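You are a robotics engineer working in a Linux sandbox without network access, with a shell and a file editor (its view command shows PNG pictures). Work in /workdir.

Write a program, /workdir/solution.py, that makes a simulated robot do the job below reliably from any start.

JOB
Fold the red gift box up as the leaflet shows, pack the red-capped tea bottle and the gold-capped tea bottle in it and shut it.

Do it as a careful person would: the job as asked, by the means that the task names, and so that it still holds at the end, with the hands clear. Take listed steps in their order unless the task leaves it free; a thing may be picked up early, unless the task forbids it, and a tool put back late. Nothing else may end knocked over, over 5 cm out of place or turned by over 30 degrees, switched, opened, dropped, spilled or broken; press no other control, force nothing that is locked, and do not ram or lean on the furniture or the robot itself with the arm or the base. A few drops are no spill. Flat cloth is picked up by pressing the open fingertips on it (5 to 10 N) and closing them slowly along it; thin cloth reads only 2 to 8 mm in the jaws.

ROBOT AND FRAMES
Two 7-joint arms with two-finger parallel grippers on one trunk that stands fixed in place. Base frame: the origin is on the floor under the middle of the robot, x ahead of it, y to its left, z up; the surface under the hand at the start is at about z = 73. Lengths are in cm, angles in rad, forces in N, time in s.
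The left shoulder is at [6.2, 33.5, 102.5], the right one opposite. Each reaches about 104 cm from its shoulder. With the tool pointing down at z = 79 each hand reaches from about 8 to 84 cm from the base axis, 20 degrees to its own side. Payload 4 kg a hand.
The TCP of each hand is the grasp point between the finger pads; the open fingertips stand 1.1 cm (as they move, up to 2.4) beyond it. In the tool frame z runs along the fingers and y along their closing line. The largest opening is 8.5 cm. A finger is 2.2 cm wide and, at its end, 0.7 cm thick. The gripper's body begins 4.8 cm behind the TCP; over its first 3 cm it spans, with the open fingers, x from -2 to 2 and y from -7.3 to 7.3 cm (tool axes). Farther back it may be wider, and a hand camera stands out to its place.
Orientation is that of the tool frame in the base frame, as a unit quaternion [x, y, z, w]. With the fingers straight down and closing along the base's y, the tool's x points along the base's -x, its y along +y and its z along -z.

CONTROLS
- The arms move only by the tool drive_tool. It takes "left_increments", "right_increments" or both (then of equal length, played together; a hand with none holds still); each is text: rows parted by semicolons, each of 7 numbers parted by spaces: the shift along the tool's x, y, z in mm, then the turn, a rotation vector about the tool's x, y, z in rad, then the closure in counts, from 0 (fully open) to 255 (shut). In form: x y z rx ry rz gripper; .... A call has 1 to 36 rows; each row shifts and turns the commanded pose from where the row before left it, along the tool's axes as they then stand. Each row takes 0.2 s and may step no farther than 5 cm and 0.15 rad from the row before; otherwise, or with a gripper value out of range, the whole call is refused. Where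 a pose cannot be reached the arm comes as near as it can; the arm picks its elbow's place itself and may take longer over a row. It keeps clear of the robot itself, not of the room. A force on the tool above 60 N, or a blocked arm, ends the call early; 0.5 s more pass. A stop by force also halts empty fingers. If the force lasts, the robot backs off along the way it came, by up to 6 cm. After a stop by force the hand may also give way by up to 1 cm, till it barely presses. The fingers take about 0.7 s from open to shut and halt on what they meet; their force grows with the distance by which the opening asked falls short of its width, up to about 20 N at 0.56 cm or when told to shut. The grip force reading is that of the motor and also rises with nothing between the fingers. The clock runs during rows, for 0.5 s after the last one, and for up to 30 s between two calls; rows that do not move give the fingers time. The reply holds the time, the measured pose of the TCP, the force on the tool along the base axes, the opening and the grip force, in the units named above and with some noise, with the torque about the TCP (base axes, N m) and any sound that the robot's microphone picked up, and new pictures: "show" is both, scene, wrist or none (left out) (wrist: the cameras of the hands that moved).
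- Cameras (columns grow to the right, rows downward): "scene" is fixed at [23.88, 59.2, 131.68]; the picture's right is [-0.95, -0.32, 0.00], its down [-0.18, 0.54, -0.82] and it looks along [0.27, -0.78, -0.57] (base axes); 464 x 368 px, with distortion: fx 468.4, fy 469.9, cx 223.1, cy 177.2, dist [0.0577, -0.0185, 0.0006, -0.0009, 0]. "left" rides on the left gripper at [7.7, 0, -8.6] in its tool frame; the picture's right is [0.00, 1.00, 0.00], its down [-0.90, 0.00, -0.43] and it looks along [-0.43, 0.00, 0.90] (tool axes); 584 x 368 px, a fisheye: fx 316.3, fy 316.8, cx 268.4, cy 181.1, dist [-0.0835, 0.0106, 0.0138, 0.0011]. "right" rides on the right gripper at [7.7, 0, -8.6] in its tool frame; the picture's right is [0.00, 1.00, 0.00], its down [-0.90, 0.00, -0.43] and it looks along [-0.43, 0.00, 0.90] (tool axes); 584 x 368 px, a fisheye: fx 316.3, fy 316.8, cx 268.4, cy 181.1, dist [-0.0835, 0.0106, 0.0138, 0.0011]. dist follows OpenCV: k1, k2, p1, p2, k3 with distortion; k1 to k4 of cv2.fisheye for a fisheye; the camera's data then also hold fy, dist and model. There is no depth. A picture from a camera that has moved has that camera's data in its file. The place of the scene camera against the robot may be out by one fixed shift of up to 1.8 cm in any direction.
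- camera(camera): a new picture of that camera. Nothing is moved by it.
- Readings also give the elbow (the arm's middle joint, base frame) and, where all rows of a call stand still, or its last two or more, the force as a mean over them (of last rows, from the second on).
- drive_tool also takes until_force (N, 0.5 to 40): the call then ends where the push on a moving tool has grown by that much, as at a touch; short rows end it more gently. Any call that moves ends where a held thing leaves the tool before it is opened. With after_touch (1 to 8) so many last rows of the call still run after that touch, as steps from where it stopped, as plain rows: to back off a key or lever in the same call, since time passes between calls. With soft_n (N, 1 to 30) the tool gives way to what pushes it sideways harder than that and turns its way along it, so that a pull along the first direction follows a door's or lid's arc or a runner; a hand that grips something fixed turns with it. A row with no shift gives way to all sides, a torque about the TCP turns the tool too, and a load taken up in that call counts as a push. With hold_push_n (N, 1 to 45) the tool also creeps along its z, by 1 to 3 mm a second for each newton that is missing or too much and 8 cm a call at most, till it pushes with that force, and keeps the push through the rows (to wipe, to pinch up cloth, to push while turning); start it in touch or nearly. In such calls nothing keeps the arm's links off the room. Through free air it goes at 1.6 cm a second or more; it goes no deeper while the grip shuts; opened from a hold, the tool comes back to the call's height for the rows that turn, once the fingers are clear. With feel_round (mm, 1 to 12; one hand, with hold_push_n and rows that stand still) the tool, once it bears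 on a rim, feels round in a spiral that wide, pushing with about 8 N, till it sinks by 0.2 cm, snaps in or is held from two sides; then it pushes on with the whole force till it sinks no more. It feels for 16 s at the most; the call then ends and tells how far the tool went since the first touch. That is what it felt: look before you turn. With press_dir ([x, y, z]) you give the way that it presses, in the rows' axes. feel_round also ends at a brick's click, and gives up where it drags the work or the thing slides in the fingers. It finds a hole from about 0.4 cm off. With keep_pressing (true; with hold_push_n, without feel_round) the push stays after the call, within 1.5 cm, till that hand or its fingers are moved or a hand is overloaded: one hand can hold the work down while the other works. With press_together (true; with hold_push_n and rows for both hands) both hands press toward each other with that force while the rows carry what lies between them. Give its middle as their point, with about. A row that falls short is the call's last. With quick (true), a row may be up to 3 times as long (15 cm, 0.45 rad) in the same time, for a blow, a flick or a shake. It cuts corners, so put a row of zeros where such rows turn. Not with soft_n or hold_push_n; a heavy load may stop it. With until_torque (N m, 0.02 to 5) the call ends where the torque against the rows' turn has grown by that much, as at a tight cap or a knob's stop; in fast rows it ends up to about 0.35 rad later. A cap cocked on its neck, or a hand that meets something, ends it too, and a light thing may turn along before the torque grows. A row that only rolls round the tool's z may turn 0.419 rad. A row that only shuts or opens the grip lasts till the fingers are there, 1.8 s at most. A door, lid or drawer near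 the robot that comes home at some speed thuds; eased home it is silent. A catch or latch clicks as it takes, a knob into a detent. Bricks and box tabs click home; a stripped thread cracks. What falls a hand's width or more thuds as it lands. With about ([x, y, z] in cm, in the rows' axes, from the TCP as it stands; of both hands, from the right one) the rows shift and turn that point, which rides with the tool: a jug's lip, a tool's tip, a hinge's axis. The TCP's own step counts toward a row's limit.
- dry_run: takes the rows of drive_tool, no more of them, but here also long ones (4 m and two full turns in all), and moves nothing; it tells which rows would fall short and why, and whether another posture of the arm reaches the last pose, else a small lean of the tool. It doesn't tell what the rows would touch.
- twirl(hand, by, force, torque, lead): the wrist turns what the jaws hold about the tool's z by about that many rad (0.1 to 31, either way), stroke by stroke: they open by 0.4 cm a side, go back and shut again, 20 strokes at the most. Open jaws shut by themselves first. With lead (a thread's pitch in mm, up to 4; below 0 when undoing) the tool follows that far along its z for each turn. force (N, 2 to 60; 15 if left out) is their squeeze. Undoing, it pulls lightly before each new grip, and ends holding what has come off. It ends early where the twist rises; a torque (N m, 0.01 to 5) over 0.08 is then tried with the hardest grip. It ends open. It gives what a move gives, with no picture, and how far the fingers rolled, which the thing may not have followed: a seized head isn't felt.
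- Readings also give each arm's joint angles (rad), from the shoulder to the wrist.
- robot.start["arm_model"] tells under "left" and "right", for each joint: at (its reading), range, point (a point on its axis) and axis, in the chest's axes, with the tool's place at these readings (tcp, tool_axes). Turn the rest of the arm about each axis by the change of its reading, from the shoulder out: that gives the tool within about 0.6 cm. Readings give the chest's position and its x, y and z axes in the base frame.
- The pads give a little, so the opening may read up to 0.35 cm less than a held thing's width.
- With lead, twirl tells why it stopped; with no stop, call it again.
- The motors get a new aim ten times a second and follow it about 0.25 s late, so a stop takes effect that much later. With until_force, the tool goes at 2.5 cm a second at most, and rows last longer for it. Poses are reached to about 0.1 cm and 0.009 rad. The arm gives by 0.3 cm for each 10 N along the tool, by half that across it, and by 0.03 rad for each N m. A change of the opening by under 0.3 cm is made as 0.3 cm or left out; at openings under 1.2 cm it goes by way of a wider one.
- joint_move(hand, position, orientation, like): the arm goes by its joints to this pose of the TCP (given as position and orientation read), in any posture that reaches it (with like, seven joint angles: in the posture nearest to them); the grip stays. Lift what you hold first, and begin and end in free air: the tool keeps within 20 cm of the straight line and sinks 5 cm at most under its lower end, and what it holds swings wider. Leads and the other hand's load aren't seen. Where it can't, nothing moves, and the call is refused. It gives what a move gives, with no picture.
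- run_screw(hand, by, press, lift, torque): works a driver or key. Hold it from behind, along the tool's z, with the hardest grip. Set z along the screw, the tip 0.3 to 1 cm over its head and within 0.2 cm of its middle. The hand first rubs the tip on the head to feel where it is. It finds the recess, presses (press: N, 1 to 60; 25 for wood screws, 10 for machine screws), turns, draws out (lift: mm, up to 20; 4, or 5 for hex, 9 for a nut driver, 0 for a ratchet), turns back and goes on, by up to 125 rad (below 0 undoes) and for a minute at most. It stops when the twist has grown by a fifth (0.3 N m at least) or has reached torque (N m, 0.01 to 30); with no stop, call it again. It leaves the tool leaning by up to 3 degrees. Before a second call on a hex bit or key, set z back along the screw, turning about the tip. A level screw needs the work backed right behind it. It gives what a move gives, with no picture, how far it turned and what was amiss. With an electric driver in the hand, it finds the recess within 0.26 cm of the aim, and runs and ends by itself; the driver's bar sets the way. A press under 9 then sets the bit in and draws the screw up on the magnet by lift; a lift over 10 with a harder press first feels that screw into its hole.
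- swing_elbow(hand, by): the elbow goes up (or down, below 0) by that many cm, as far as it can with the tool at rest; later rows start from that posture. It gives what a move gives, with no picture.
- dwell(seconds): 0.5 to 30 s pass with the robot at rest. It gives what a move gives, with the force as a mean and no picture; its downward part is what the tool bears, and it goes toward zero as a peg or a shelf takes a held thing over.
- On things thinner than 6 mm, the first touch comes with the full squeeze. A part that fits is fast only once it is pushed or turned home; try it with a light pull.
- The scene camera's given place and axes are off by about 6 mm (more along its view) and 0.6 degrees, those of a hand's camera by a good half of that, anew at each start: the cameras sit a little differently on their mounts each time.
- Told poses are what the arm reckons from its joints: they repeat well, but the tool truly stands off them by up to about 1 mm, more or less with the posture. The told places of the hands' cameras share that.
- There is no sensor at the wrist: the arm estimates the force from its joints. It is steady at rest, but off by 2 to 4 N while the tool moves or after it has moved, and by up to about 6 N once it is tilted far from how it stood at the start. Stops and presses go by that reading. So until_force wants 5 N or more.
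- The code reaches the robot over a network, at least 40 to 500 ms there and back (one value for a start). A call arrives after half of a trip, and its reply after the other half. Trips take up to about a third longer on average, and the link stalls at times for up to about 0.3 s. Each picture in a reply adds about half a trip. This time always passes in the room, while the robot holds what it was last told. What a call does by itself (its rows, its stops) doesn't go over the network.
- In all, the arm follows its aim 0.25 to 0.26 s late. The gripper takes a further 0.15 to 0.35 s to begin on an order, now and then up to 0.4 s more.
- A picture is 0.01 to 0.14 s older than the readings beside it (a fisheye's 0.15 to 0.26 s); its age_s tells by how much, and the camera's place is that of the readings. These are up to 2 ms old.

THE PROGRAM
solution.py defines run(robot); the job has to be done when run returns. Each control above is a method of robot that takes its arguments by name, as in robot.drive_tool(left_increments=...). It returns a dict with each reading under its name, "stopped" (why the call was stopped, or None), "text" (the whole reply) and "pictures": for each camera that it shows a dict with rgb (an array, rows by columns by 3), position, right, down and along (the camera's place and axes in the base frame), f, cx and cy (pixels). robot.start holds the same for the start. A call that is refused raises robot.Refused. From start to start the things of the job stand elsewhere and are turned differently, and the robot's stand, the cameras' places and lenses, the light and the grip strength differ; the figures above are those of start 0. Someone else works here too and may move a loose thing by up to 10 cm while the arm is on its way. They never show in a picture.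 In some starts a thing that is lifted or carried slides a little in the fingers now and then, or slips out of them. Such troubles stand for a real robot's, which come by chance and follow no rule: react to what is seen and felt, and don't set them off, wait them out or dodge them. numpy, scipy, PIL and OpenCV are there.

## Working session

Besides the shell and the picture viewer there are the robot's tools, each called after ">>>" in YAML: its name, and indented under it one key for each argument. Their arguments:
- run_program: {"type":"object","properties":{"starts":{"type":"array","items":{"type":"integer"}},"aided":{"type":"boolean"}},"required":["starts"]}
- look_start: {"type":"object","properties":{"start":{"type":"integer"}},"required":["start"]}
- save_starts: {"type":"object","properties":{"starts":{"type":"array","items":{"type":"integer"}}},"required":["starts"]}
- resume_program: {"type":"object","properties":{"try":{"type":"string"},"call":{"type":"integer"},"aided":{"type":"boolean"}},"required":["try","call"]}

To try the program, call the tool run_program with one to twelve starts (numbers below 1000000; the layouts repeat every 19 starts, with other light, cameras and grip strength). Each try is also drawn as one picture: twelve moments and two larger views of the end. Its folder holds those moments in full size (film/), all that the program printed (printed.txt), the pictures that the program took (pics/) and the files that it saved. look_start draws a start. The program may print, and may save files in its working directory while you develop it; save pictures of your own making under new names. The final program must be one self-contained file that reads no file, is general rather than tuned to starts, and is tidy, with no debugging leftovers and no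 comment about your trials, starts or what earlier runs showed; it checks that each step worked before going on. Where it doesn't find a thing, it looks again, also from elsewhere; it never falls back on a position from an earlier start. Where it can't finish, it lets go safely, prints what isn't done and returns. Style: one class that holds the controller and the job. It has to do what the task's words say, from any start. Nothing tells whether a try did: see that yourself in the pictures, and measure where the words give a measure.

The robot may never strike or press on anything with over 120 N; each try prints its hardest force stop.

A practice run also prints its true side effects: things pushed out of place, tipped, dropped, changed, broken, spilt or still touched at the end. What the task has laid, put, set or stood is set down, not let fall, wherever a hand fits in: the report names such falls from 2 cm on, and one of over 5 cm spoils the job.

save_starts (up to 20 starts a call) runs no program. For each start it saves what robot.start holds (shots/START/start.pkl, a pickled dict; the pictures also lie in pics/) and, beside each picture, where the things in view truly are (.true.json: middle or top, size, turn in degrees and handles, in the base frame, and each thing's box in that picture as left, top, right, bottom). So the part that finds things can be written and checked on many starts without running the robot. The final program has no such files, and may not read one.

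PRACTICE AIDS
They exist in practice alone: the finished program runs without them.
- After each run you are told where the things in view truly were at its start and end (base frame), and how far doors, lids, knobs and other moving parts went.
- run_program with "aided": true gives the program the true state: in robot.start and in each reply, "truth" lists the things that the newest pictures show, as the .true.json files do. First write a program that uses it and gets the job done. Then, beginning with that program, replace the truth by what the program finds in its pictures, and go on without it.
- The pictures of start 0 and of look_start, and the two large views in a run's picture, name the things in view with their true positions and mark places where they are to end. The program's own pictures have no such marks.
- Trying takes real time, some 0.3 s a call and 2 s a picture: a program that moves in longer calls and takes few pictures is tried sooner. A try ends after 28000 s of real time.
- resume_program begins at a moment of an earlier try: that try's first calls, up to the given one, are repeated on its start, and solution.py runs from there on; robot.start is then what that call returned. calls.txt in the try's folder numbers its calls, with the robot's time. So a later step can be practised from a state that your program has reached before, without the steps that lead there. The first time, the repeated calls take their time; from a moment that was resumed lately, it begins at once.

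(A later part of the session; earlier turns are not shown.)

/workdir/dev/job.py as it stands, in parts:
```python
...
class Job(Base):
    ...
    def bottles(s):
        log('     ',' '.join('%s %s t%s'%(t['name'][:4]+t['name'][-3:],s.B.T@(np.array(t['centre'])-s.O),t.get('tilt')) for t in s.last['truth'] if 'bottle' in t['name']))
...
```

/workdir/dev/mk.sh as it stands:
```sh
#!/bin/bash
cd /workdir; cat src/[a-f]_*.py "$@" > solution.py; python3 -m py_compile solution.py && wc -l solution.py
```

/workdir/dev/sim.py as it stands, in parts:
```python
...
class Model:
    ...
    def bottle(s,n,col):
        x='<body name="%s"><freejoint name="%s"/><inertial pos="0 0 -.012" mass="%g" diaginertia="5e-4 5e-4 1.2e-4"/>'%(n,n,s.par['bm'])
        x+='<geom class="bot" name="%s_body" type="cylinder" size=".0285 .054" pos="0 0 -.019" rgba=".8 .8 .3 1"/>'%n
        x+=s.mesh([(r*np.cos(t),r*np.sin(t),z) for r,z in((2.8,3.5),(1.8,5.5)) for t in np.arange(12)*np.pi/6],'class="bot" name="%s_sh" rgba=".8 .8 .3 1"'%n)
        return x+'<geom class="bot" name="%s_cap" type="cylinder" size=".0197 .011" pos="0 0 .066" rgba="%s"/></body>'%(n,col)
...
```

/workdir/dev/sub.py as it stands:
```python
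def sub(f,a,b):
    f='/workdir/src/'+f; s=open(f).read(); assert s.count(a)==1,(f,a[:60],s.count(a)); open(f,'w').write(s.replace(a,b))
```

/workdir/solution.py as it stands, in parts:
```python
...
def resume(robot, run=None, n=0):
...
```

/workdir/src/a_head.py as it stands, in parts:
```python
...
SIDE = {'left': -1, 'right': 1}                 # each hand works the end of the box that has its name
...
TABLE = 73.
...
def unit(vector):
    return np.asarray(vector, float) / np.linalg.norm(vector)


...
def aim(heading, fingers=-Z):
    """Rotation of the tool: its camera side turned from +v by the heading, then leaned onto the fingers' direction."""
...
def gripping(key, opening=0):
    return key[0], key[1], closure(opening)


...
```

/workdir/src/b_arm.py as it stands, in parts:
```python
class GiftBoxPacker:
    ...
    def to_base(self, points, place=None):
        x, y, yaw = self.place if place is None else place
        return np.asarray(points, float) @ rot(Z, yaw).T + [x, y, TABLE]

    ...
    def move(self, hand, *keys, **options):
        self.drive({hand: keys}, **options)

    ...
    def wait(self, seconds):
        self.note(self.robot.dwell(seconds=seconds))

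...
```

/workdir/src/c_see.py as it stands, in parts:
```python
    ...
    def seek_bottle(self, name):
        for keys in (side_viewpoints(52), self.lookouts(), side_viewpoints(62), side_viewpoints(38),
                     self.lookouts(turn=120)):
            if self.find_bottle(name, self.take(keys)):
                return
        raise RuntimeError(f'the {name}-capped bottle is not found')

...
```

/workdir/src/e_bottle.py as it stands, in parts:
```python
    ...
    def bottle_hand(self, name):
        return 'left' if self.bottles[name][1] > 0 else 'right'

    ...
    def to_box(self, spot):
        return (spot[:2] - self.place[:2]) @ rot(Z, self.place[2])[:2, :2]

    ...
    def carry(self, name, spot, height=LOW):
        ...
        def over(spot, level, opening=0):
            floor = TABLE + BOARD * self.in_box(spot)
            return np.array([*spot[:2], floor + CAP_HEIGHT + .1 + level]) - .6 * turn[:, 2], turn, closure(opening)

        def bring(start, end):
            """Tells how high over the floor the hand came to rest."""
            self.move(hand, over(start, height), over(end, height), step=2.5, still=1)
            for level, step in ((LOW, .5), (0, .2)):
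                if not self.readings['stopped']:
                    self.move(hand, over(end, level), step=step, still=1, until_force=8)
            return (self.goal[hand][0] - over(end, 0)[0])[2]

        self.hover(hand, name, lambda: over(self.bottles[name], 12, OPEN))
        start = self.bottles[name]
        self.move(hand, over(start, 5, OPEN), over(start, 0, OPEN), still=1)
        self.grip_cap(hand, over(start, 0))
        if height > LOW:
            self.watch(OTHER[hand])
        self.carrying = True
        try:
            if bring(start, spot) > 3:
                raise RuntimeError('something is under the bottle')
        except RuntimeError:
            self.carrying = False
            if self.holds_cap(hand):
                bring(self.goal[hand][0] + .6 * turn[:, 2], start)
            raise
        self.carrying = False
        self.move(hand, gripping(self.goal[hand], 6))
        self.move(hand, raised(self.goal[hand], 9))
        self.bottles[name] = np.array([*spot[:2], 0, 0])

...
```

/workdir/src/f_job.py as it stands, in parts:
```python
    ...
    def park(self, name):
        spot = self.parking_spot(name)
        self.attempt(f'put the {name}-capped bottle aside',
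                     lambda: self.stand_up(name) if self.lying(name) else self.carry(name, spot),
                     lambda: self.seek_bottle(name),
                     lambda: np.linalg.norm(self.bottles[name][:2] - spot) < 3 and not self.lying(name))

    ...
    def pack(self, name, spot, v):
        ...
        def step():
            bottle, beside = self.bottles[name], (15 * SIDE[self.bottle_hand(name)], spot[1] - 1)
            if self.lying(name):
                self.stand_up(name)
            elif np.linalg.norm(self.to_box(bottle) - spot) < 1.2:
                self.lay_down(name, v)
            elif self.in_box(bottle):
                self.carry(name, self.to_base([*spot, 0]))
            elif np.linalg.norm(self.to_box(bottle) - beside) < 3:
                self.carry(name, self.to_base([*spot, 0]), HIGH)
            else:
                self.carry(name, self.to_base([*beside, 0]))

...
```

>>> resume_program:
  try: "060_start502"
  call: 19
  aided: true

```text
start 502: the program ran to its end; ended at 118 s after 27 calls; force stops 0; side effects: none; picture: runs/062_start502/film.png
truly, at the start (base frame, cm): red gift box middle [40.4, 4.7, 73.1], turned -124.0 degrees; red-capped tea bottle middle [49.7, 31.6, 80.3], turned -123.0 degrees; red gift box inside top [40.7, 4.5, 73.3], turned -124.0 degrees; gold-capped tea bottle middle [38.1, -32.8, 80.3], turned 96.0 degrees; red bottle cap middle [49.7, 31.6, 87.2], turned -123.0 degrees; gold bottle cap middle [38.1, -32.8, 87.2], turned 96.0 degrees; red gift box left inner wall middle [51.9, 21.5, 73.1], turned to 0.0 degrees (shut 90.0, open 0.0); red gift box left wall top middle [49.8, 18.5, 73.1], turned to 0.0 degrees (shut 90.0, open 0.0); red gift box left front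 ear middle [39.2, 20.5, 73.1], turned to -0.0 degrees (shut 90.0, open 0.0); red gift box left outer wall middle [47.8, 15.5, 73.1], turned to 0.0 degrees (shut 90.0, open 0.0); red gift box right lid wing middle [50.7, -15.7, 73.1], turned to 0.0 degrees (shut 90.0, open 0.0); red gift box lid middle [56.8, -6.6, 73.1], turned to -0.0 degrees (shut 90.0, open 0.0); red gift box right back ear middle [41.6, -11.0, 73.1], turned to 0.0 degrees (shut 90.0, open 0.0); red gift box tuck flap middle [64.7, -11.9, 73.1], turned to -0.0 degrees (shut 90.0, open 0.0); red gift box back wall middle [48.7, -1.0, 73.1], turned to -0.0 degrees (shut 90.0, open 0.0); red gift box left back ear middle [55.5, 9.3, 73.1], turned to 0.0 degrees (shut 90.0, open 0.0)
truly, at the end (base frame, cm): red gift box middle [40.4, 4.7, 73.1], turned -124.0 degrees; red-capped tea bottle middle [49.7, 31.6, 80.3], turned -123.0 degrees; red gift box inside top [40.7, 4.5, 73.3], turned -124.0 degrees; gold-capped tea bottle middle [62.9, -45.0, 80.3], turned 96.0 degrees; red bottle cap middle [49.7, 31.6, 87.2], turned -123.0 degrees; gold bottle cap middle [62.9, -45.0, 87.2], turned 96.0 degrees; red gift box left inner wall middle [51.9, 21.5, 73.1], turned to 0.0 degrees (shut 90.0, open 0.0); red gift box left wall top middle [49.8, 18.5, 73.1], turned to 0.0 degrees (shut 90.0, open 0.0); red gift box left front ear middle [39.2, 20.5, 73.1], turned to -0.0 degrees (shut 90.0, open 0.0); red gift box right lid wing middle [50.7, -15.7, 73.1], turned to 0.0 degrees (shut 90.0, open 0.0); red gift box left outer wall middle [47.8, 15.5, 73.1], turned to 0.0 degrees (shut 90.0, open 0.0)
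truly, parts that move: red gift box left inner wall turns from 90 (shut) to 0 (open) degrees: 0 at the start, 0 to 0 on the way, 0 at the end; red gift box left wall top turns from 90 (shut) to 0 (open) degrees: 0 at the start, 0 to 0 on the way, 0 at the end; red gift box left front ear turns from 90 (shut) to 0 (open) degrees: -0 at the start, -0 to -0 on the way, -0 at the end; red gift box left outer wall turns from 90 (shut) to 0 (open) degrees: 0 at the start, 0 to 0 on the way, 0 at the end; red gift box right lid wing turns from 90 (shut) to 0 (open) degrees: 0 at the start, 0 to 0 on the way, 0 at the end; red gift box lid turns from 90 (shut) to 0 (open) degrees: -0 at the start, -0 to -0 on the way, -0 at the end; red gift box right back ear turns from 90 (shut) to 0 (open) degrees: 0 at the start, 0 to 0 on the way, 0 at the end; red gift box tuck flap turns from 90 (shut) to 0 (open) degrees: -0 at the start, -0 to -0 on the way, -0 at the end
```

```bash
cd /workdir; grep -vE "rise:|straighten:|taken|resume" runs/062_start502/log.txt | cut -c1-190
```

```text
[23 71s] hover:1034 R(32.0 19.5 25.8) F(-1 2 -0) | 
    V bottle gold 0.43 [ 38.3  -32.85   0.     0.  ] err 0.21
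[24 73s] carry:1061 R(32.1 19.6 13.8) F(-1 1 -2) | 
[25 75s] carry:1062 R(32.1 19.6 12.6) F(-0 1 -2) o3.92 | 
[26 79s] bring:1053 R(24.0 40.4 22.1) F(-1 -1 -5) o3.92 | gol@59.8,-38.0,89.8
[27 83s] bring:1056 R(24.1 40.4 14.3) F(-1 -0 -4) o3.92 | gol@59.8,-38.0,82.0
[28 86s] bring:1056 R(24.0 40.4 12.7) F(0 2 -4) o3.92 | gol@59.8,-37.9,80.4
[29 88s] carry:1075 R(24.0 40.4 13.2) F(0 2 -4) o6.00 | 
[30 89s] carry:1076 R(24.0 40.4 22.1) F(-2 0 -3) o6.05 | 
[34 95s] take:572 L(-29.6 -8.9 37.8) F(0 -1 0) R(26.8 29.9 37.8) F(-2 1 -2) | 
    V bottle gold 0.46 [ 59.92 -38.     0.     0.  ] err 0.02
[35 98s] hover:1034 R(24.2 40.4 25.8) F(-0 0 -1) | 
    V bottle gold 0.43 [ 60. -38.   0.   0.] err 0.10
[36 100s] carry:1061 R(24.2 40.4 13.8) F(-1 1 -3) | 
[37 102s] carry:1062 R(24.2 40.4 12.6) F(-1 0 -3) o3.92 | 
[38 104s] bring:1053 R(28.2 46.9 14.2) F(-1 1 -6) o3.92 | gol@62.9,-45.0,81.9
[39 106s] bring:1056 R(28.2 46.9 14.3) F(-1 1 -6) o3.92 | 
[40 108s] bring:1056 R(28.2 46.9 12.6) F(-1 0 -4) o3.92 | gol@62.9,-45.0,80.3
[41 110s] carry:1075 R(28.2 46.9 13.0) F(-1 -0 -1) o6.00 | 
[42 111s] carry:1076 R(28.2 46.9 22.0) F(-2 0 -3) o6.05 | 
[46 118s] take:572 L(-29.6 -8.9 37.8) F(-0 -3 -0) R(26.8 29.9 37.7) F(-4 -0 -4) | 
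    V bottle gold 0.48 [ 62.78 -44.7    0.     0.  ] err 0.32
```

```bash
cd /workdir; python3 - <<'E'
import sys; sys.path.insert(0,'dev')
from sub import sub
sub('e_bottle.py',"""            if bring(start, spot) > 3:
                raise""","""            gap = bring(start, spot)
            if gap > 3:
                raise""")
sub('e_bottle.py',"""        self.carrying = False
        self.move(hand, gripping(self.goal[hand], 6))
""","""        self.carrying = False
        if gap > height - .4:                                   # it has slid down, and its dragged foot trails behind
            self.move(hand, over(spot + 2.5 * unit(start[:2] - spot), gap), step=.5)
        self.move(hand, gripping(self.goal[hand], 6))
""")
sub('e_bottle.py',"np.array([*spot[:2], 0, 0])","np.array([*spot, 0, 0])")
f='src/f_job.py'; s=open(f).read()
s=s.replace("""            bottle, beside = self.bottles[name], (15 * SIDE[self.bottle_hand(name)], spot[1] - 1)
""","""            bottle = self.bottles[name]
            inside, beside = self.to_base([[*spot, 0], [15 * SIDE[self.bottle_hand(name)], spot[1] - 1, 0]])[:, :2]
""").replace("np.linalg.norm(self.to_box(bottle) - spot) < 1.2","np.linalg.norm(bottle[:2] - inside) < 1.2").replace("self.to_base([*spot, 0])","inside").replace("np.linalg.norm(self.to_box(bottle) - beside) < 3","np.linalg.norm(bottle[:2] - beside) < 4").replace("self.to_base([*beside, 0])","beside")
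open(f,'w').write(s)
E
sed -n '/def pack(/,/def shut_box/p' src/f_job.py
cat > /tmp/r.py <<'E'
def knock(s, name, d):
    hand = s.bottle_hand(name); b = s.bottles[name][:2]; d = unit(d)
    k = lambda t, z: (np.array([*(b + t * d), TABLE + z]), aim(-90), 255)
    s.move(hand, k(-5, 30), k(-5, 15.5)); s.move(hand, k(5, 15.5), step=.8); s.move(hand, k(5, 30)); s.wait(5)
@guarded
def run(robot):
    s = resume(robot, '060_start502', 19)
    s.park('gold')
    knock(s, 'gold', (-1, .4)); s.seek_bottle('gold'); s.park('gold')
    knock(s, 'red', (.3, 1)); s.seek_bottle('red'); s.park('red')
    knock(s, 'red', (-1, -1)); s.seek_bottle('red'); s.park('red')
E
dev/mk.sh src/z_dev.py src/r.py /tmp/r.py
```

```text
    def pack(self, name, spot, v):
        """Bring a bottle beside the box, lift it in with a fresh grip, stand it at a spot and lay it down at v."""
        def step():
            bottle = self.bottles[name]
            inside, beside = self.to_base([[*spot, 0], [15 * SIDE[self.bottle_hand(name)], spot[1] - 1, 0]])[:, :2]
            if self.lying(name):
                self.stand_up(name)
            elif np.linalg.norm(bottle[:2] - inside) < 1.2:
                self.lay_down(name, v)
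            elif self.in_box(bottle):
                self.carry(name, inside)
            elif np.linalg.norm(bottle[:2] - beside) < 4:
                self.carry(name, inside, HIGH)
            else:
                self.carry(name, beside)

        def look():
            if not self.find_bottle(name, self.look(), self.place, 20):
                self.seek_bottle(name)
                self.look()

        self.attempt(f'pack the {name}-capped bottle', step, look,
                     lambda: self.lying(name) and self.in_box(self.bottles[name]), tries=12)

    def pack_bottles(self):
        self.pack('red', (5, .5), 3)
        free = -np.sign(self.to_box(self.bottles['red'])[1])
        self.pack('gold', (5, 3.2 * free), 2.7 * free)

    def shut_box(self):
1338 solution.py
```

>>> resume_program:
  try: "060_start502"
  call: 19
  aided: true

```text
start 502: the program ran to its end; ended at 843 s after 566 calls; force stops 0; side effects: none; picture: runs/063_start502/film.png
truly, at the start (base frame, cm): red gift box middle [40.4, 4.7, 73.1], turned -124.0 degrees; red-capped tea bottle middle [49.7, 31.6, 80.3], turned -123.0 degrees; red gift box inside top [40.7, 4.5, 73.3], turned -124.0 degrees; gold-capped tea bottle middle [38.1, -32.8, 80.3], turned 96.0 degrees; red bottle cap middle [49.7, 31.6, 87.2], turned -123.0 degrees; gold bottle cap middle [38.1, -32.8, 87.2], turned 96.0 degrees; red gift box left inner wall middle [51.9, 21.5, 73.1], turned to 0.0 degrees (shut 90.0, open 0.0); red gift box left wall top middle [49.8, 18.5, 73.1], turned to 0.0 degrees (shut 90.0, open 0.0); red gift box left front ear middle [39.2, 20.5, 73.1], turned to -0.0 degrees (shut 90.0, open 0.0); red gift box left outer wall middle [47.8, 15.5,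 73.1], turned to 0.0 degrees (shut 90.0, open 0.0); red gift box right lid wing middle [50.7, -15.7, 73.1], turned to 0.0 degrees (shut 90.0, open 0.0); red gift box lid middle [56.8, -6.6, 73.1], turned to -0.0 degrees (shut 90.0, open 0.0); red gift box right back ear middle [41.6, -11.0, 73.1], turned to 0.0 degrees (shut 90.0, open 0.0); red gift box tuck flap middle [64.7, -11.9, 73.1], turned to -0.0 degrees (shut 90.0, open 0.0); red gift box back wall middle [48.7, -1.0, 73.1], turned to -0.0 degrees (shut 90.0, open 0.0); red gift box left back ear middle [55.5, 9.3, 73.1], turned to 0.0 degrees (shut 90.0, open 0.0)
truly, at the end (base frame, cm): red gift box middle [40.4, 4.7, 73.1], turned -124.0 degrees; red-capped tea bottle middle [49.7, 31.6, 80.3], turned -123.0 degrees; red gift box inside top [40.7, 4.5, 73.3], turned -124.0 degrees; gold-capped tea bottle middle [52.5, -46.7, 75.7], turned -123.0 degrees; red bottle cap middle [49.7, 31.6, 87.2], turned -123.0 degrees; gold bottle cap middle [46.8, -42.9, 75.8], turned -123.0 degrees; red gift box left inner wall middle [51.9, 21.5, 73.1], turned to 0.0 degrees (shut 90.0, open 0.0); red gift box left wall top middle [49.8, 18.5, 73.1], turned to 0.0 degrees (shut 90.0, open 0.0); red gift box left front ear middle [39.2, 20.5, 73.1], turned to -0.0 degrees (shut 90.0, open 0.0); red gift box right lid wing middle [50.7, -15.7, 73.1], turned to 0.0 degrees (shut 90.0, open 0.0); red gift box left outer wall middle [47.8, 15.5, 73.1], turned to 0.0 degrees (shut 90.0, open 0.0)
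truly, parts that move: red gift box left inner wall turns from 90 (shut) to 0 (open) degrees: 0 at the start, 0 to 0 on the way, 0 at the end; red gift box left wall top turns from 90 (shut) to 0 (open) degrees: 0 at the start, 0 to 0 on the way, 0 at the end; red gift box left front ear turns from 90 (shut) to 0 (open) degrees: -0 at the start, -0 to -0 on the way, -0 at the end; red gift box left outer wall turns from 90 (shut) to 0 (open) degrees: 0 at the start, 0 to 0 on the way, 0 at the end; red gift box right lid wing turns from 90 (shut) to 0 (open) degrees: 0 at the start, 0 to 0 on the way, 0 at the end; red gift box lid turns from 90 (shut) to 0 (open) degrees: -0 at the start, -0 to -0 on the way, -0 at the end; red gift box right back ear turns from 90 (shut) to 0 (open) degrees: 0 at the start, 0 to 0 on the way, 0 at the end; red gift box tuck flap turns from 90 (shut) to 0 (open) degrees: -0 at the start, -0 to -0 on the way, -0 at the end
While trying to put the gold-capped bottle aside: a pose was out of reach.
The hands could not withdraw fully: maximum recursion depth exceeded.
While trying to put the gold-capped bottle aside: a pose was out of reach.
While trying to put the gold-capped bottle aside: a pose was out of reach.
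While trying to put the gold-capped bottle aside: a pose was out of reach.
While trying to put the gold-capped bottle aside: a pose was out of reach.
While trying to put the gold-capped bottle aside: a pose was out of reach.
While trying to put the gold-capped bottle aside: a pose was out of reach.
CRASH RuntimeError('could not put the gold-capped bottle aside')
```

```bash
cd /workdir; grep -vE "rise:|straighten:|taken|resume|take:" runs/063_start502/log.txt | cut -c1-170 | head -120
```

```text
[23 71s] hover:1034 R(32.0 19.5 25.8) F(-1 2 -0) | 
    V bottle gold 0.43 [ 38.3  -32.85   0.     0.  ] err 0.21
[24 73s] carry:1061 R(32.1 19.6 13.8) F(-1 1 -2) | 
[25 75s] carry:1062 R(32.1 19.6 12.6) F(-0 1 -2) o3.92 | 
[26 79s] bring:1053 R(28.1 46.9 14.3) F(-1 -2 -5) o3.92 | gol@62.8,-45.0,82.0
[27 80s] bring:1056 R(28.1 46.9 14.3) F(-1 -2 -5) o3.92 | 
[28 83s] bring:1056 R(28.1 46.9 12.6) F(0 -2 -3) o3.92 | gol@62.8,-45.0,80.3
[29 85s] carry:1078 R(28.1 46.9 13.0) F(1 -2 -1) o6.05 | 
[30 86s] carry:1079 R(28.1 46.8 22.0) F(-2 1 -3) o6.05 | 
    V bottle gold 0.50 [ 62.7  -44.85   0.     0.  ] err 0.18
[35 96s] knock:1331 R(27.2 51.5 13.1) F(-1 -1 -2) | 
[36 100s] knock:1331 R(29.3 41.7 13.2) F(-1 1 -3) | gol@59.8,-34.2,75.9 t90
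   ! heard: thud
[37 102s] knock:1331 R(29.3 41.6 27.6) F(-3 -1 -3) | gol@61.1,-32.0,75.8 t90
[38 108s] knock:1331 | 
    V bottle gold 0.04 [ 55.7 -30.    0.    0. ] err 5.76
    V bottle gold 0.61 [ 61.   -32.05  90.   145.2 ] err 0.12
[43 120s] hover:1034 R(18.6 26.3 20.6) F(-3 0 -4) | 
    V bottle gold 0.02 [ 54.45 -28.65   0.     0.  ] err 7.45
    V bottle gold 0.57 [ 61.4 -32.2  90.  147.6] err 0.36
[44 123s] stand_up:1118 R(18.8 32.2 2.0) F(-4 1 -3) o7.05 J7=-2.96 | 
[45 126s] stand_up:1119 R(18.8 32.6 1.6) F(-4 1 -4) o3.92 J7=-2.97 | 
[46 131s] stand_up:1120 R(18.4 42.2 12.8) F(-2 -3 -4) o3.92 J6=2.04 | gol@67.5,-36.1,81.3 t24
   ! right hand out of reach, approached as far as the arm can: row 20 (row 20: joint 6 at its end (1 is at the shoulder); short by 1.0 cm and 0.07 rad)
[47 132s] stand_up:1120 R(18.5 42.1 12.7) F(-2 -2 -3) o3.92 J6=2.04 | 
   ! right hand out of reach, approached as far as the arm can: row 1 (row 1: joint 6 at its end (1 is at the shoulder); short by 2.0 cm and 0.14 rad)
PRINT While trying to put the gold-capped bottle aside: a pose was out of reach.
[48 136s] withdraw:361 L(-29.6 -8.9 37.8) F(2 -0 -4) R(18.4 42.4 13.7) F(-1 0 -1) o5.92 J6=2.07 | gol@52.5,-46.6,75.8 t90
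   ! right hand out of reach, approached as far as the arm can: row 8 (row 8: joint 6 at its end (1 is at the shoulder); short by 0.8 cm and 0.0 rad)
   ! heard: thud
[49 137s] withdraw:361 L(-29.6 -8.9 37.8) F(2 0 -1) R(18.6 42.4 14.2) F(-1 -0 0) o5.92 J6=2.03 | 
   ! right hand out of reach, approached as far as the arm can: row 1 (row 1: joint 6 at its end (1 is at the shoulder); short by 1.8 cm and 0.0 rad)
[50 138s] withdraw:361 L(-29.6 -8.9 37.8) F(2 0 -1) R(18.6 42.4 14.5) F(0 0 -1) o5.92 J6=2.04 | 
   ! right hand out of reach, approached as far as the arm can: row 1 (row 1: joint 6 at its end (1 is at the shoulder); short by 2.9 cm and 0.017 rad)
[51 139s] withdraw:361 L(-29.6 -8.9 37.9) F(-0 -1 -2) R(18.6 42.4 14.9) F(-1 -1 -0) o5.92 J6=2.06 | 
   ! right hand out of reach, approached as far as the arm can: row 1 (row 1: joint 6 at its end (1 is at the shoulder); short by 1.8 cm and 0.017 rad)
[52 140s] withdraw:361 L(-29.6 -8.9 37.8) F(1 -3 -1) R(18.6 42.4 15.2) F(-1 0 -1) o5.92 J6=2.07 | 
   ! right hand out of reach, approached as far as the arm can: row 1 (row 1: joint 6 at its end (1 is at the shoulder); short by 3.7 cm and 0.017 rad)
[53 142s] withdraw:361 L(-29.6 -8.9 37.8) F(0 -2 2) R(18.6 42.4 15.5) F(-1 1 -0) o5.92 J6=2.04 | 
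   ! right hand out of reach, approached as far as the arm can: row 1 (row 1: joint 6 at its end (1 is at the shoulder); short by 2.2 cm and 0.017 rad)
[54 143s] withdraw:361 L(-29.6 -8.9 37.7) F(0 -1 -1) R(18.6 42.4 15.9) F(-0 2 -2) o5.92 J6=2.06 | 
   ! right hand out of reach, approached as far as the arm can: row 1 (row 1: joint 6 at its end (1 is at the shoulder); short by 2.0 cm and 0.017 rad)
[55 144s] withdraw:361 L(-29.6 -8.9 37.9) F(-0 -1 -1) R(18.7 42.4 16.3) F(-0 1 -2) o5.92 J6=2.06 | 
   ! right hand out of reach, approached as far as the arm can: row 1 (row 1: joint 6 at its end (1 is at the shoulder); short by 1.8 cm and 0.017 rad)
[56 145s] withdraw:361 L(-29.7 -8.9 37.8) F(1 -1 -2) R(18.8 42.4 16.7) F(-2 0 -1) o5.92 J6=2.05 | 
   ! right hand out of reach, approached as far as the arm can: row 1 (row 1: joint 6 at its end (1 is at the shoulder); short by 1.7 cm and 0.017 rad)
[57 146s] withdraw:361 L(-29.7 -8.9 37.8) F(1 -0 -2) R(18.8 42.5 16.8) F(-3 0 -2) o5.92 J6=2.06 | 
   ! right hand out of reach, approached as far as the arm can: row 1 (row 1: joint 6 at its end (1 is at the shoulder); short by 3.4 cm and 0.035 rad)
[58 147s] withdraw:361 L(-29.6 -8.9 37.8) F(-0 -1 -1) R(18.8 42.4 17.1) F(-3 1 -3) o5.92 J6=2.07 | 
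   ! right hand out of reach, approached as far as the arm can: row 1 (row 1: joint 6 at its end (1 is at the shoulder); short by 2.2 cm and 0.017 rad)
[59 148s] withdraw:361 L(-29.6 -8.9 37.8) F(-1 -1 -0) R(18.8 42.4 17.3) F(-2 -1 -2) o5.92 J6=2.05 | 
   ! right hand out of reach, approached as far as the arm can: row 1 (row 1: joint 6 at its end (1 is at the shoulder); short by 2.1 cm and 0.017 rad)
[60 150s] withdraw:361 L(-29.6 -8.9 37.8) F(-0 -2 -0) R(18.9 42.7 18.4) F(-2 -0 -2) o5.92 J6=2.06 | 
   ! right hand out of reach, approached as far as the arm can: row 1 (row 1: joint 6 at its end (1 is at the shoulder); short by 1.1 cm and 0.035 rad)
[61 151s] withdraw:361 L(-29.6 -8.9 37.8) F(-1 -4 -1) R(18.9 42.6 18.6) F(-3 -0 -2) o5.92 J6=2.06 | 
   ! right hand out of reach, approached as far as the arm can: row 1 (row 1: joint 6 at its end (1 is at the shoulder); short by 3.1 cm and 0.052 rad)
[62 152s] withdraw:361 L(-29.6 -8.9 37.9) F(-1 -1 1) R(18.9 42.6 18.8) F(-2 -1 -2) o5.92 J6=2.06 | 
   ! right hand out of reach, approached as far as the arm can: row 1 (row 1: joint 6 at its end (1 is at the shoulder); short by 2.0 cm and 0.035 rad)
[63 154s] withdraw:361 L(-29.6 -8.9 37.8) F(0 0 1) R(18.9 42.6 19.0) F(-3 -0 -2) o5.92 J6=2.07 | 
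   ! right hand out of reach, approached as far as the arm can: row 1 (row 1: joint 6 at its end (1 is at the shoulder); short by 1.9 cm and 0.035 rad)
[64 155s] withdraw:361 L(-29.6 -8.9 37.8) F(1 -1 1) R(19.0 42.6 19.2) F(-3 -1 -1) o5.92 J6=2.07 | 
   ! right hand out of reach, approached as far as the arm can: row 1 (row 1: joint 6 at its end (1 is at the shoulder); short by 1.9 cm and 0.035 rad)
[65 156s] withdraw:361 L(-29.6 -8.9 37.9) F(0 -1 -2) R(18.9 42.4 19.3) F(-3 -0 -1) o5.92 J6=2.06 | 
   ! right hand out of reach, approached as far as the arm can: row 1 (row 1: joint 6 at its end (1 is at the shoulder); short by 3.7 cm and 0.052 rad)
[66 157s] withdraw:361 L(-29.6 -8.9 37.8) F(-0 1 0) R(19.0 42.6 20.2) F(-1 -0 1) o5.92 J6=2.05 | 
   ! right hand out of reach, approached as far as the arm can: row 1 (row 1: joint 6 at its end (1 is at the shoulder); short by 1.7 cm and 0.035 rad)
[67 158s] withdraw:361 L(-29.7 -9.0 37.8) F(1 -2 -0) R(19.0 42.6 20.5) F(-0 0 -0) o5.92 J6=2.06 | 
   ! right hand out of reach, approached as far as the arm can: row 1 (row 1: joint 6 at its end (1 is at the shoulder); short by 1.9 cm and 0.035 rad)
[68 160s] withdraw:361 L(-29.6 -8.9 37.9) F(1 -0 0) R(19.0 42.6 20.5) F(-0 -0 -1) o5.92 J6=2.06 | 
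   ! right hand out of reach, approached as far as the arm can: row 1 (row 1: joint 6 at its end (1 is at the shoulder); short by 3.9 cm and 0.07 rad)
[69 161s] withdraw:361 L(-29.6 -8.9 37.8) F(1 -1 -1) R(19.0 42.5 20.8) F(-1 -0 -2) o5.92 J6=2.06 | 
   ! right hand out of reach, approached as far as the arm can: row 1 (row 1: joint 6 at its end (1 is at the shoulder); short by 2.5 cm and 0.035 rad)
[70 162s] withdraw:361 L(-29.6 -8.9 37.8) F(1 -1 -1) R(19.0 42.5 20.8) F(-1 -0 -3) o5.92 J6=2.07 | 
   ! right hand out of reach, approached as far as the arm can: row 1 (row 1: joint 6 at its end (1 is at the shoulder); short by 2.4 cm and 0.035 rad)
[71 163s] withdraw:361 L(-29.6 -8.9 37.8) F(2 -1 -1) R(19.0 42.4 21.0) F(-0 -1 -2) o5.92 J6=2.06 | 
   ! right hand out of reach, approached as far as the arm can: row 1 (row 1: joint 6 at its end (1 is at the shoulder); short by 2.4 cm and 0.035 rad)
[72 164s] withdraw:361 L(-29.6 -8.9 37.8) F(2 -1 -1) R(19.1 42.4 21.1) F(-0 -2 -2) o5.92 J6=2.07 | 
   ! right hand out of reach, approached as far as the arm can: row 1 (row 1: joint 6 at its end (1 is at the shoulder); short by 2.3 cm and 0.035 rad)
[73 165s] withdraw:361 L(-29.6 -8.9 37.8) F(1 -2 -2) R(19.1 42.4 21.2) F(-0 -1 -2) o5.92 J6=2.07 | 
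   ! right hand out of reach, approached as far as the arm can: row 1 (row 1: joint 6 at its end (1 is at the shoulder); short by 2.3 cm and 0.035 rad)
[74 166s] withdraw:361 L(-29.6 -8.9 37.8) F(1 -2 -2) R(19.1 42.4 21.3) F(-1 -1 -3) o5.92 J6=2.07 | 
   ! right hand out of reach, approached as far as the arm can: row 1 (row 1: joint 6 at its end (1 is at the shoulder); short by 2.3 cm and 0.035 rad)
[75 167s] withdraw:361 L(-29.6 -8.9 37.8) F(-1 -3 -0) R(19.1 42.4 21.4) F(-3 -1 -2) o5.92 J6=2.05 | 
   ! right hand out of reach, approached as far as the arm can: row 1 (row 1: joint 6 at its end (1 is at the shoulder); short by 2.2 cm and 0.035 rad)
[76 169s] withdraw:361 L(-29.6 -8.9 37.8) F(-1 -3 -0) R(19.1 42.3 21.5) F(-3 -0 -1) o5.92 J6=2.04 | 
   ! right hand out of reach, approached as far as the arm can: row 1 (row 1: joint 6 at its end (1 is at the shoulder); short by 2.2 cm and 0.035 rad)
[77 170s] withdraw:361 L(-29.6 -8.9 37.8) F(0 -2 -1) R(19.1 42.3 21.6) F(-4 -1 -0) o5.92 J6=2.05 | 
   ! right hand out of reach, approached as far as the arm can: row 1 (row 1: joint 6 at its end (1 is at the shoulder); short by 2.1 cm and 0.035 rad)
[78 171s] withdraw:361 L(-29.7 -8.9 37.8) F(0 -1 0) R(19.1 42.3 21.7) F(-3 -1 -0) o5.92 J6=2.05 | 
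   ! right hand out of reach, approached as far as the arm can: row 1 (row 1: joint 6 at its end (1 is at the shoulder); short by 2.1 cm and 0.035 rad)
[79 172s] withdraw:361 L(-29.6 -9.0 37.7) F(1 -2 -0) R(19.1 42.2 21.8) F(-3 -0 -0) o5.92 J6=2.05 | 
   ! right hand out of reach, approached as far as the arm can: row 1 (row 1: joint 6 at its end (1 is at the shoulder); short by 2.1 cm and 0.035 rad)
[80 173s] withdraw:361 L(-29.6 -9.0 37.8) F(2 -4 -2) R(19.1 42.2 21.9) F(-1 0 0) o5.92 J6=2.05 | 
   ! right hand out of reach, approached as far as the arm can: row 1 (row 1: joint 6 at its end (1 is at the shoulder); short by 2.0 cm and 0.035 rad)
[81 174s] withdraw:361 L(-29.7 -8.9 37.8) F(1 -3 0) R(19.1 42.2 21.9) F(-2 1 0) o5.92 J6=2.05 | 
   ! right hand out of reach, approached as far as the arm can: row 1 (row 1: joint 6 at its end (1 is at the shoulder); short by 2.0 cm and 0.035 rad)
[82 176s] withdraw:361 L(-29.5 -8.9 37.8) F(0 -3 -0) R(19.1 42.2 22.0) F(-2 1 0) o5.92 J6=2.06 | 
   ! right hand out of reach, approached as far as the arm can: row 1 (row 1: joint 6 at its end (1 is at the shoulder); short by 2.0 cm and 0.035 rad)
[83 177s] withdraw:361 L(-29.6 -8.9 37.8) F(-0 -1 -0) R(19.2 42.1 22.1) F(-1 0 1) o5.92 J6=2.04 | 
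   ! right hand out of reach, approached as far as the arm can: row 1 (row 1: joint 6 at its end (1 is at the shoulder); short by 3.9 cm and 0.087 rad)
[84 178s] withdraw:361 L(-29.6 -8.9 37.8) F(-0 -1 -0) R(19.1 42.1 22.2) F(-1 0 0) o5.92 J6=2.05 | 
   ! right hand out of reach, approached as far as the arm can: row 1 (row 1: joint 6 at its end (1 is at the shoulder); short by 2.5 cm and 0.035 rad)
[85 179s] withdraw:361 L(-29.6 -8.9 37.8) F(-0 -1 -0) R(19.2 42.1 22.4) F(-2 0 0) o5.92 J6=2.05 | 
   ! right hand out of reach, approached as far as the arm can: row 1 (row 1: joint 6 at its end (1 is at the shoulder); short by 2.5 cm and 0.035 rad)
[86 180s] withdraw:361 L(-29.7 -9.0 37.8) F(-1 -1 -2) R(19.2 42.1 22.5) F(-2 0 -1) o5.92 J6=2.05 | 
   ! right hand out of reach, approached as far as the arm can: row 1 (row 1: joint 6 at its end (1 is at the shoulder); short by 2.4 cm and 0.035 rad)
[87 181s] withdraw:361 L(-29.7 -8.9 37.8) F(-1 -1 -2) R(19.2 42.0 22.6) F(-2 0 -0) o5.92 J6=2.05 | 
   ! right hand out of reach, approached as far as the arm can: row 1 (row 1: joint 6 at its end (1 is at the shoulder); short by 2.4 cm and 0.035 rad)
[88 183s] withdraw:361 L(-29.6 -8.9 37.8) F(1 -1 -2) R(19.2 42.1 22.7) F(-1 1 -1) o5.92 J6=2.06 | 
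   ! right hand out of reach, approached as far as the arm can: row 1 (row 1: joint 6 at its end (1 is at the shoulder); short by 2.3 cm and 0.035 rad)
[89 184s] withdraw:361 L(-29.7 -8.9 37.8) F(-1 -0 -0) R(19.2 42.0 22.8) F(-1 0 -1) o5.92 J6=2.06 | 
   ! right hand out of reach, approached as far as the arm can: row 1 (row 1: joint 6 at its end (1 is at the shoulder); short by 2.3 cm and 0.035 rad)
[90 185s] withdraw:361 L(-29.7 -8.9 37.8) F(-2 -0 -0) R(19.2 41.9 22.9) F(-2 0 -0) o5.92 J6=2.06 | 
   ! right hand out of reach, approached as far as the arm can: row 1 (row 1: joint 6 at its end (1 is at the shoulder); short by 2.3 cm and 0.035 rad)
[91 186s] withdraw:361 L(-29.7 -8.9 37.8) F(-2 -0 -0) R(19.2 41.9 23.0) F(-1 0 -1) o5.92 J6=2.06 | 
   ! right hand out of reach, approached as far as the arm can: row 1 (row 1: joint 6 at its end (1 is at the shoulder); short by 2.2 cm and 0.035 rad)
[92 188s] withdraw:361 L(-29.6 -8.9 37.8) F(1 -0 0) R(19.2 41.9 23.1) F(-1 0 -1) o5.92 J6=2.06 | 
   ! right hand out of reach, approached as far as the arm can: row 1 (row 1: joint 6 at its end (1 is at the shoulder); short by 2.2 cm and 0.035 rad)
[93 189s] withdraw:361 L(-29.6 -8.9 37.8) F(0 -1 -1) R(19.2 41.9 23.1) F(-1 -0 -2) o5.92 J6=2.05 | 
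   ! right hand out of reach, approached as far as the arm can: row 1 (row 1: joint 6 at its end (1 is at the shoulder); short by 2.2 cm and 0.035 rad)
```

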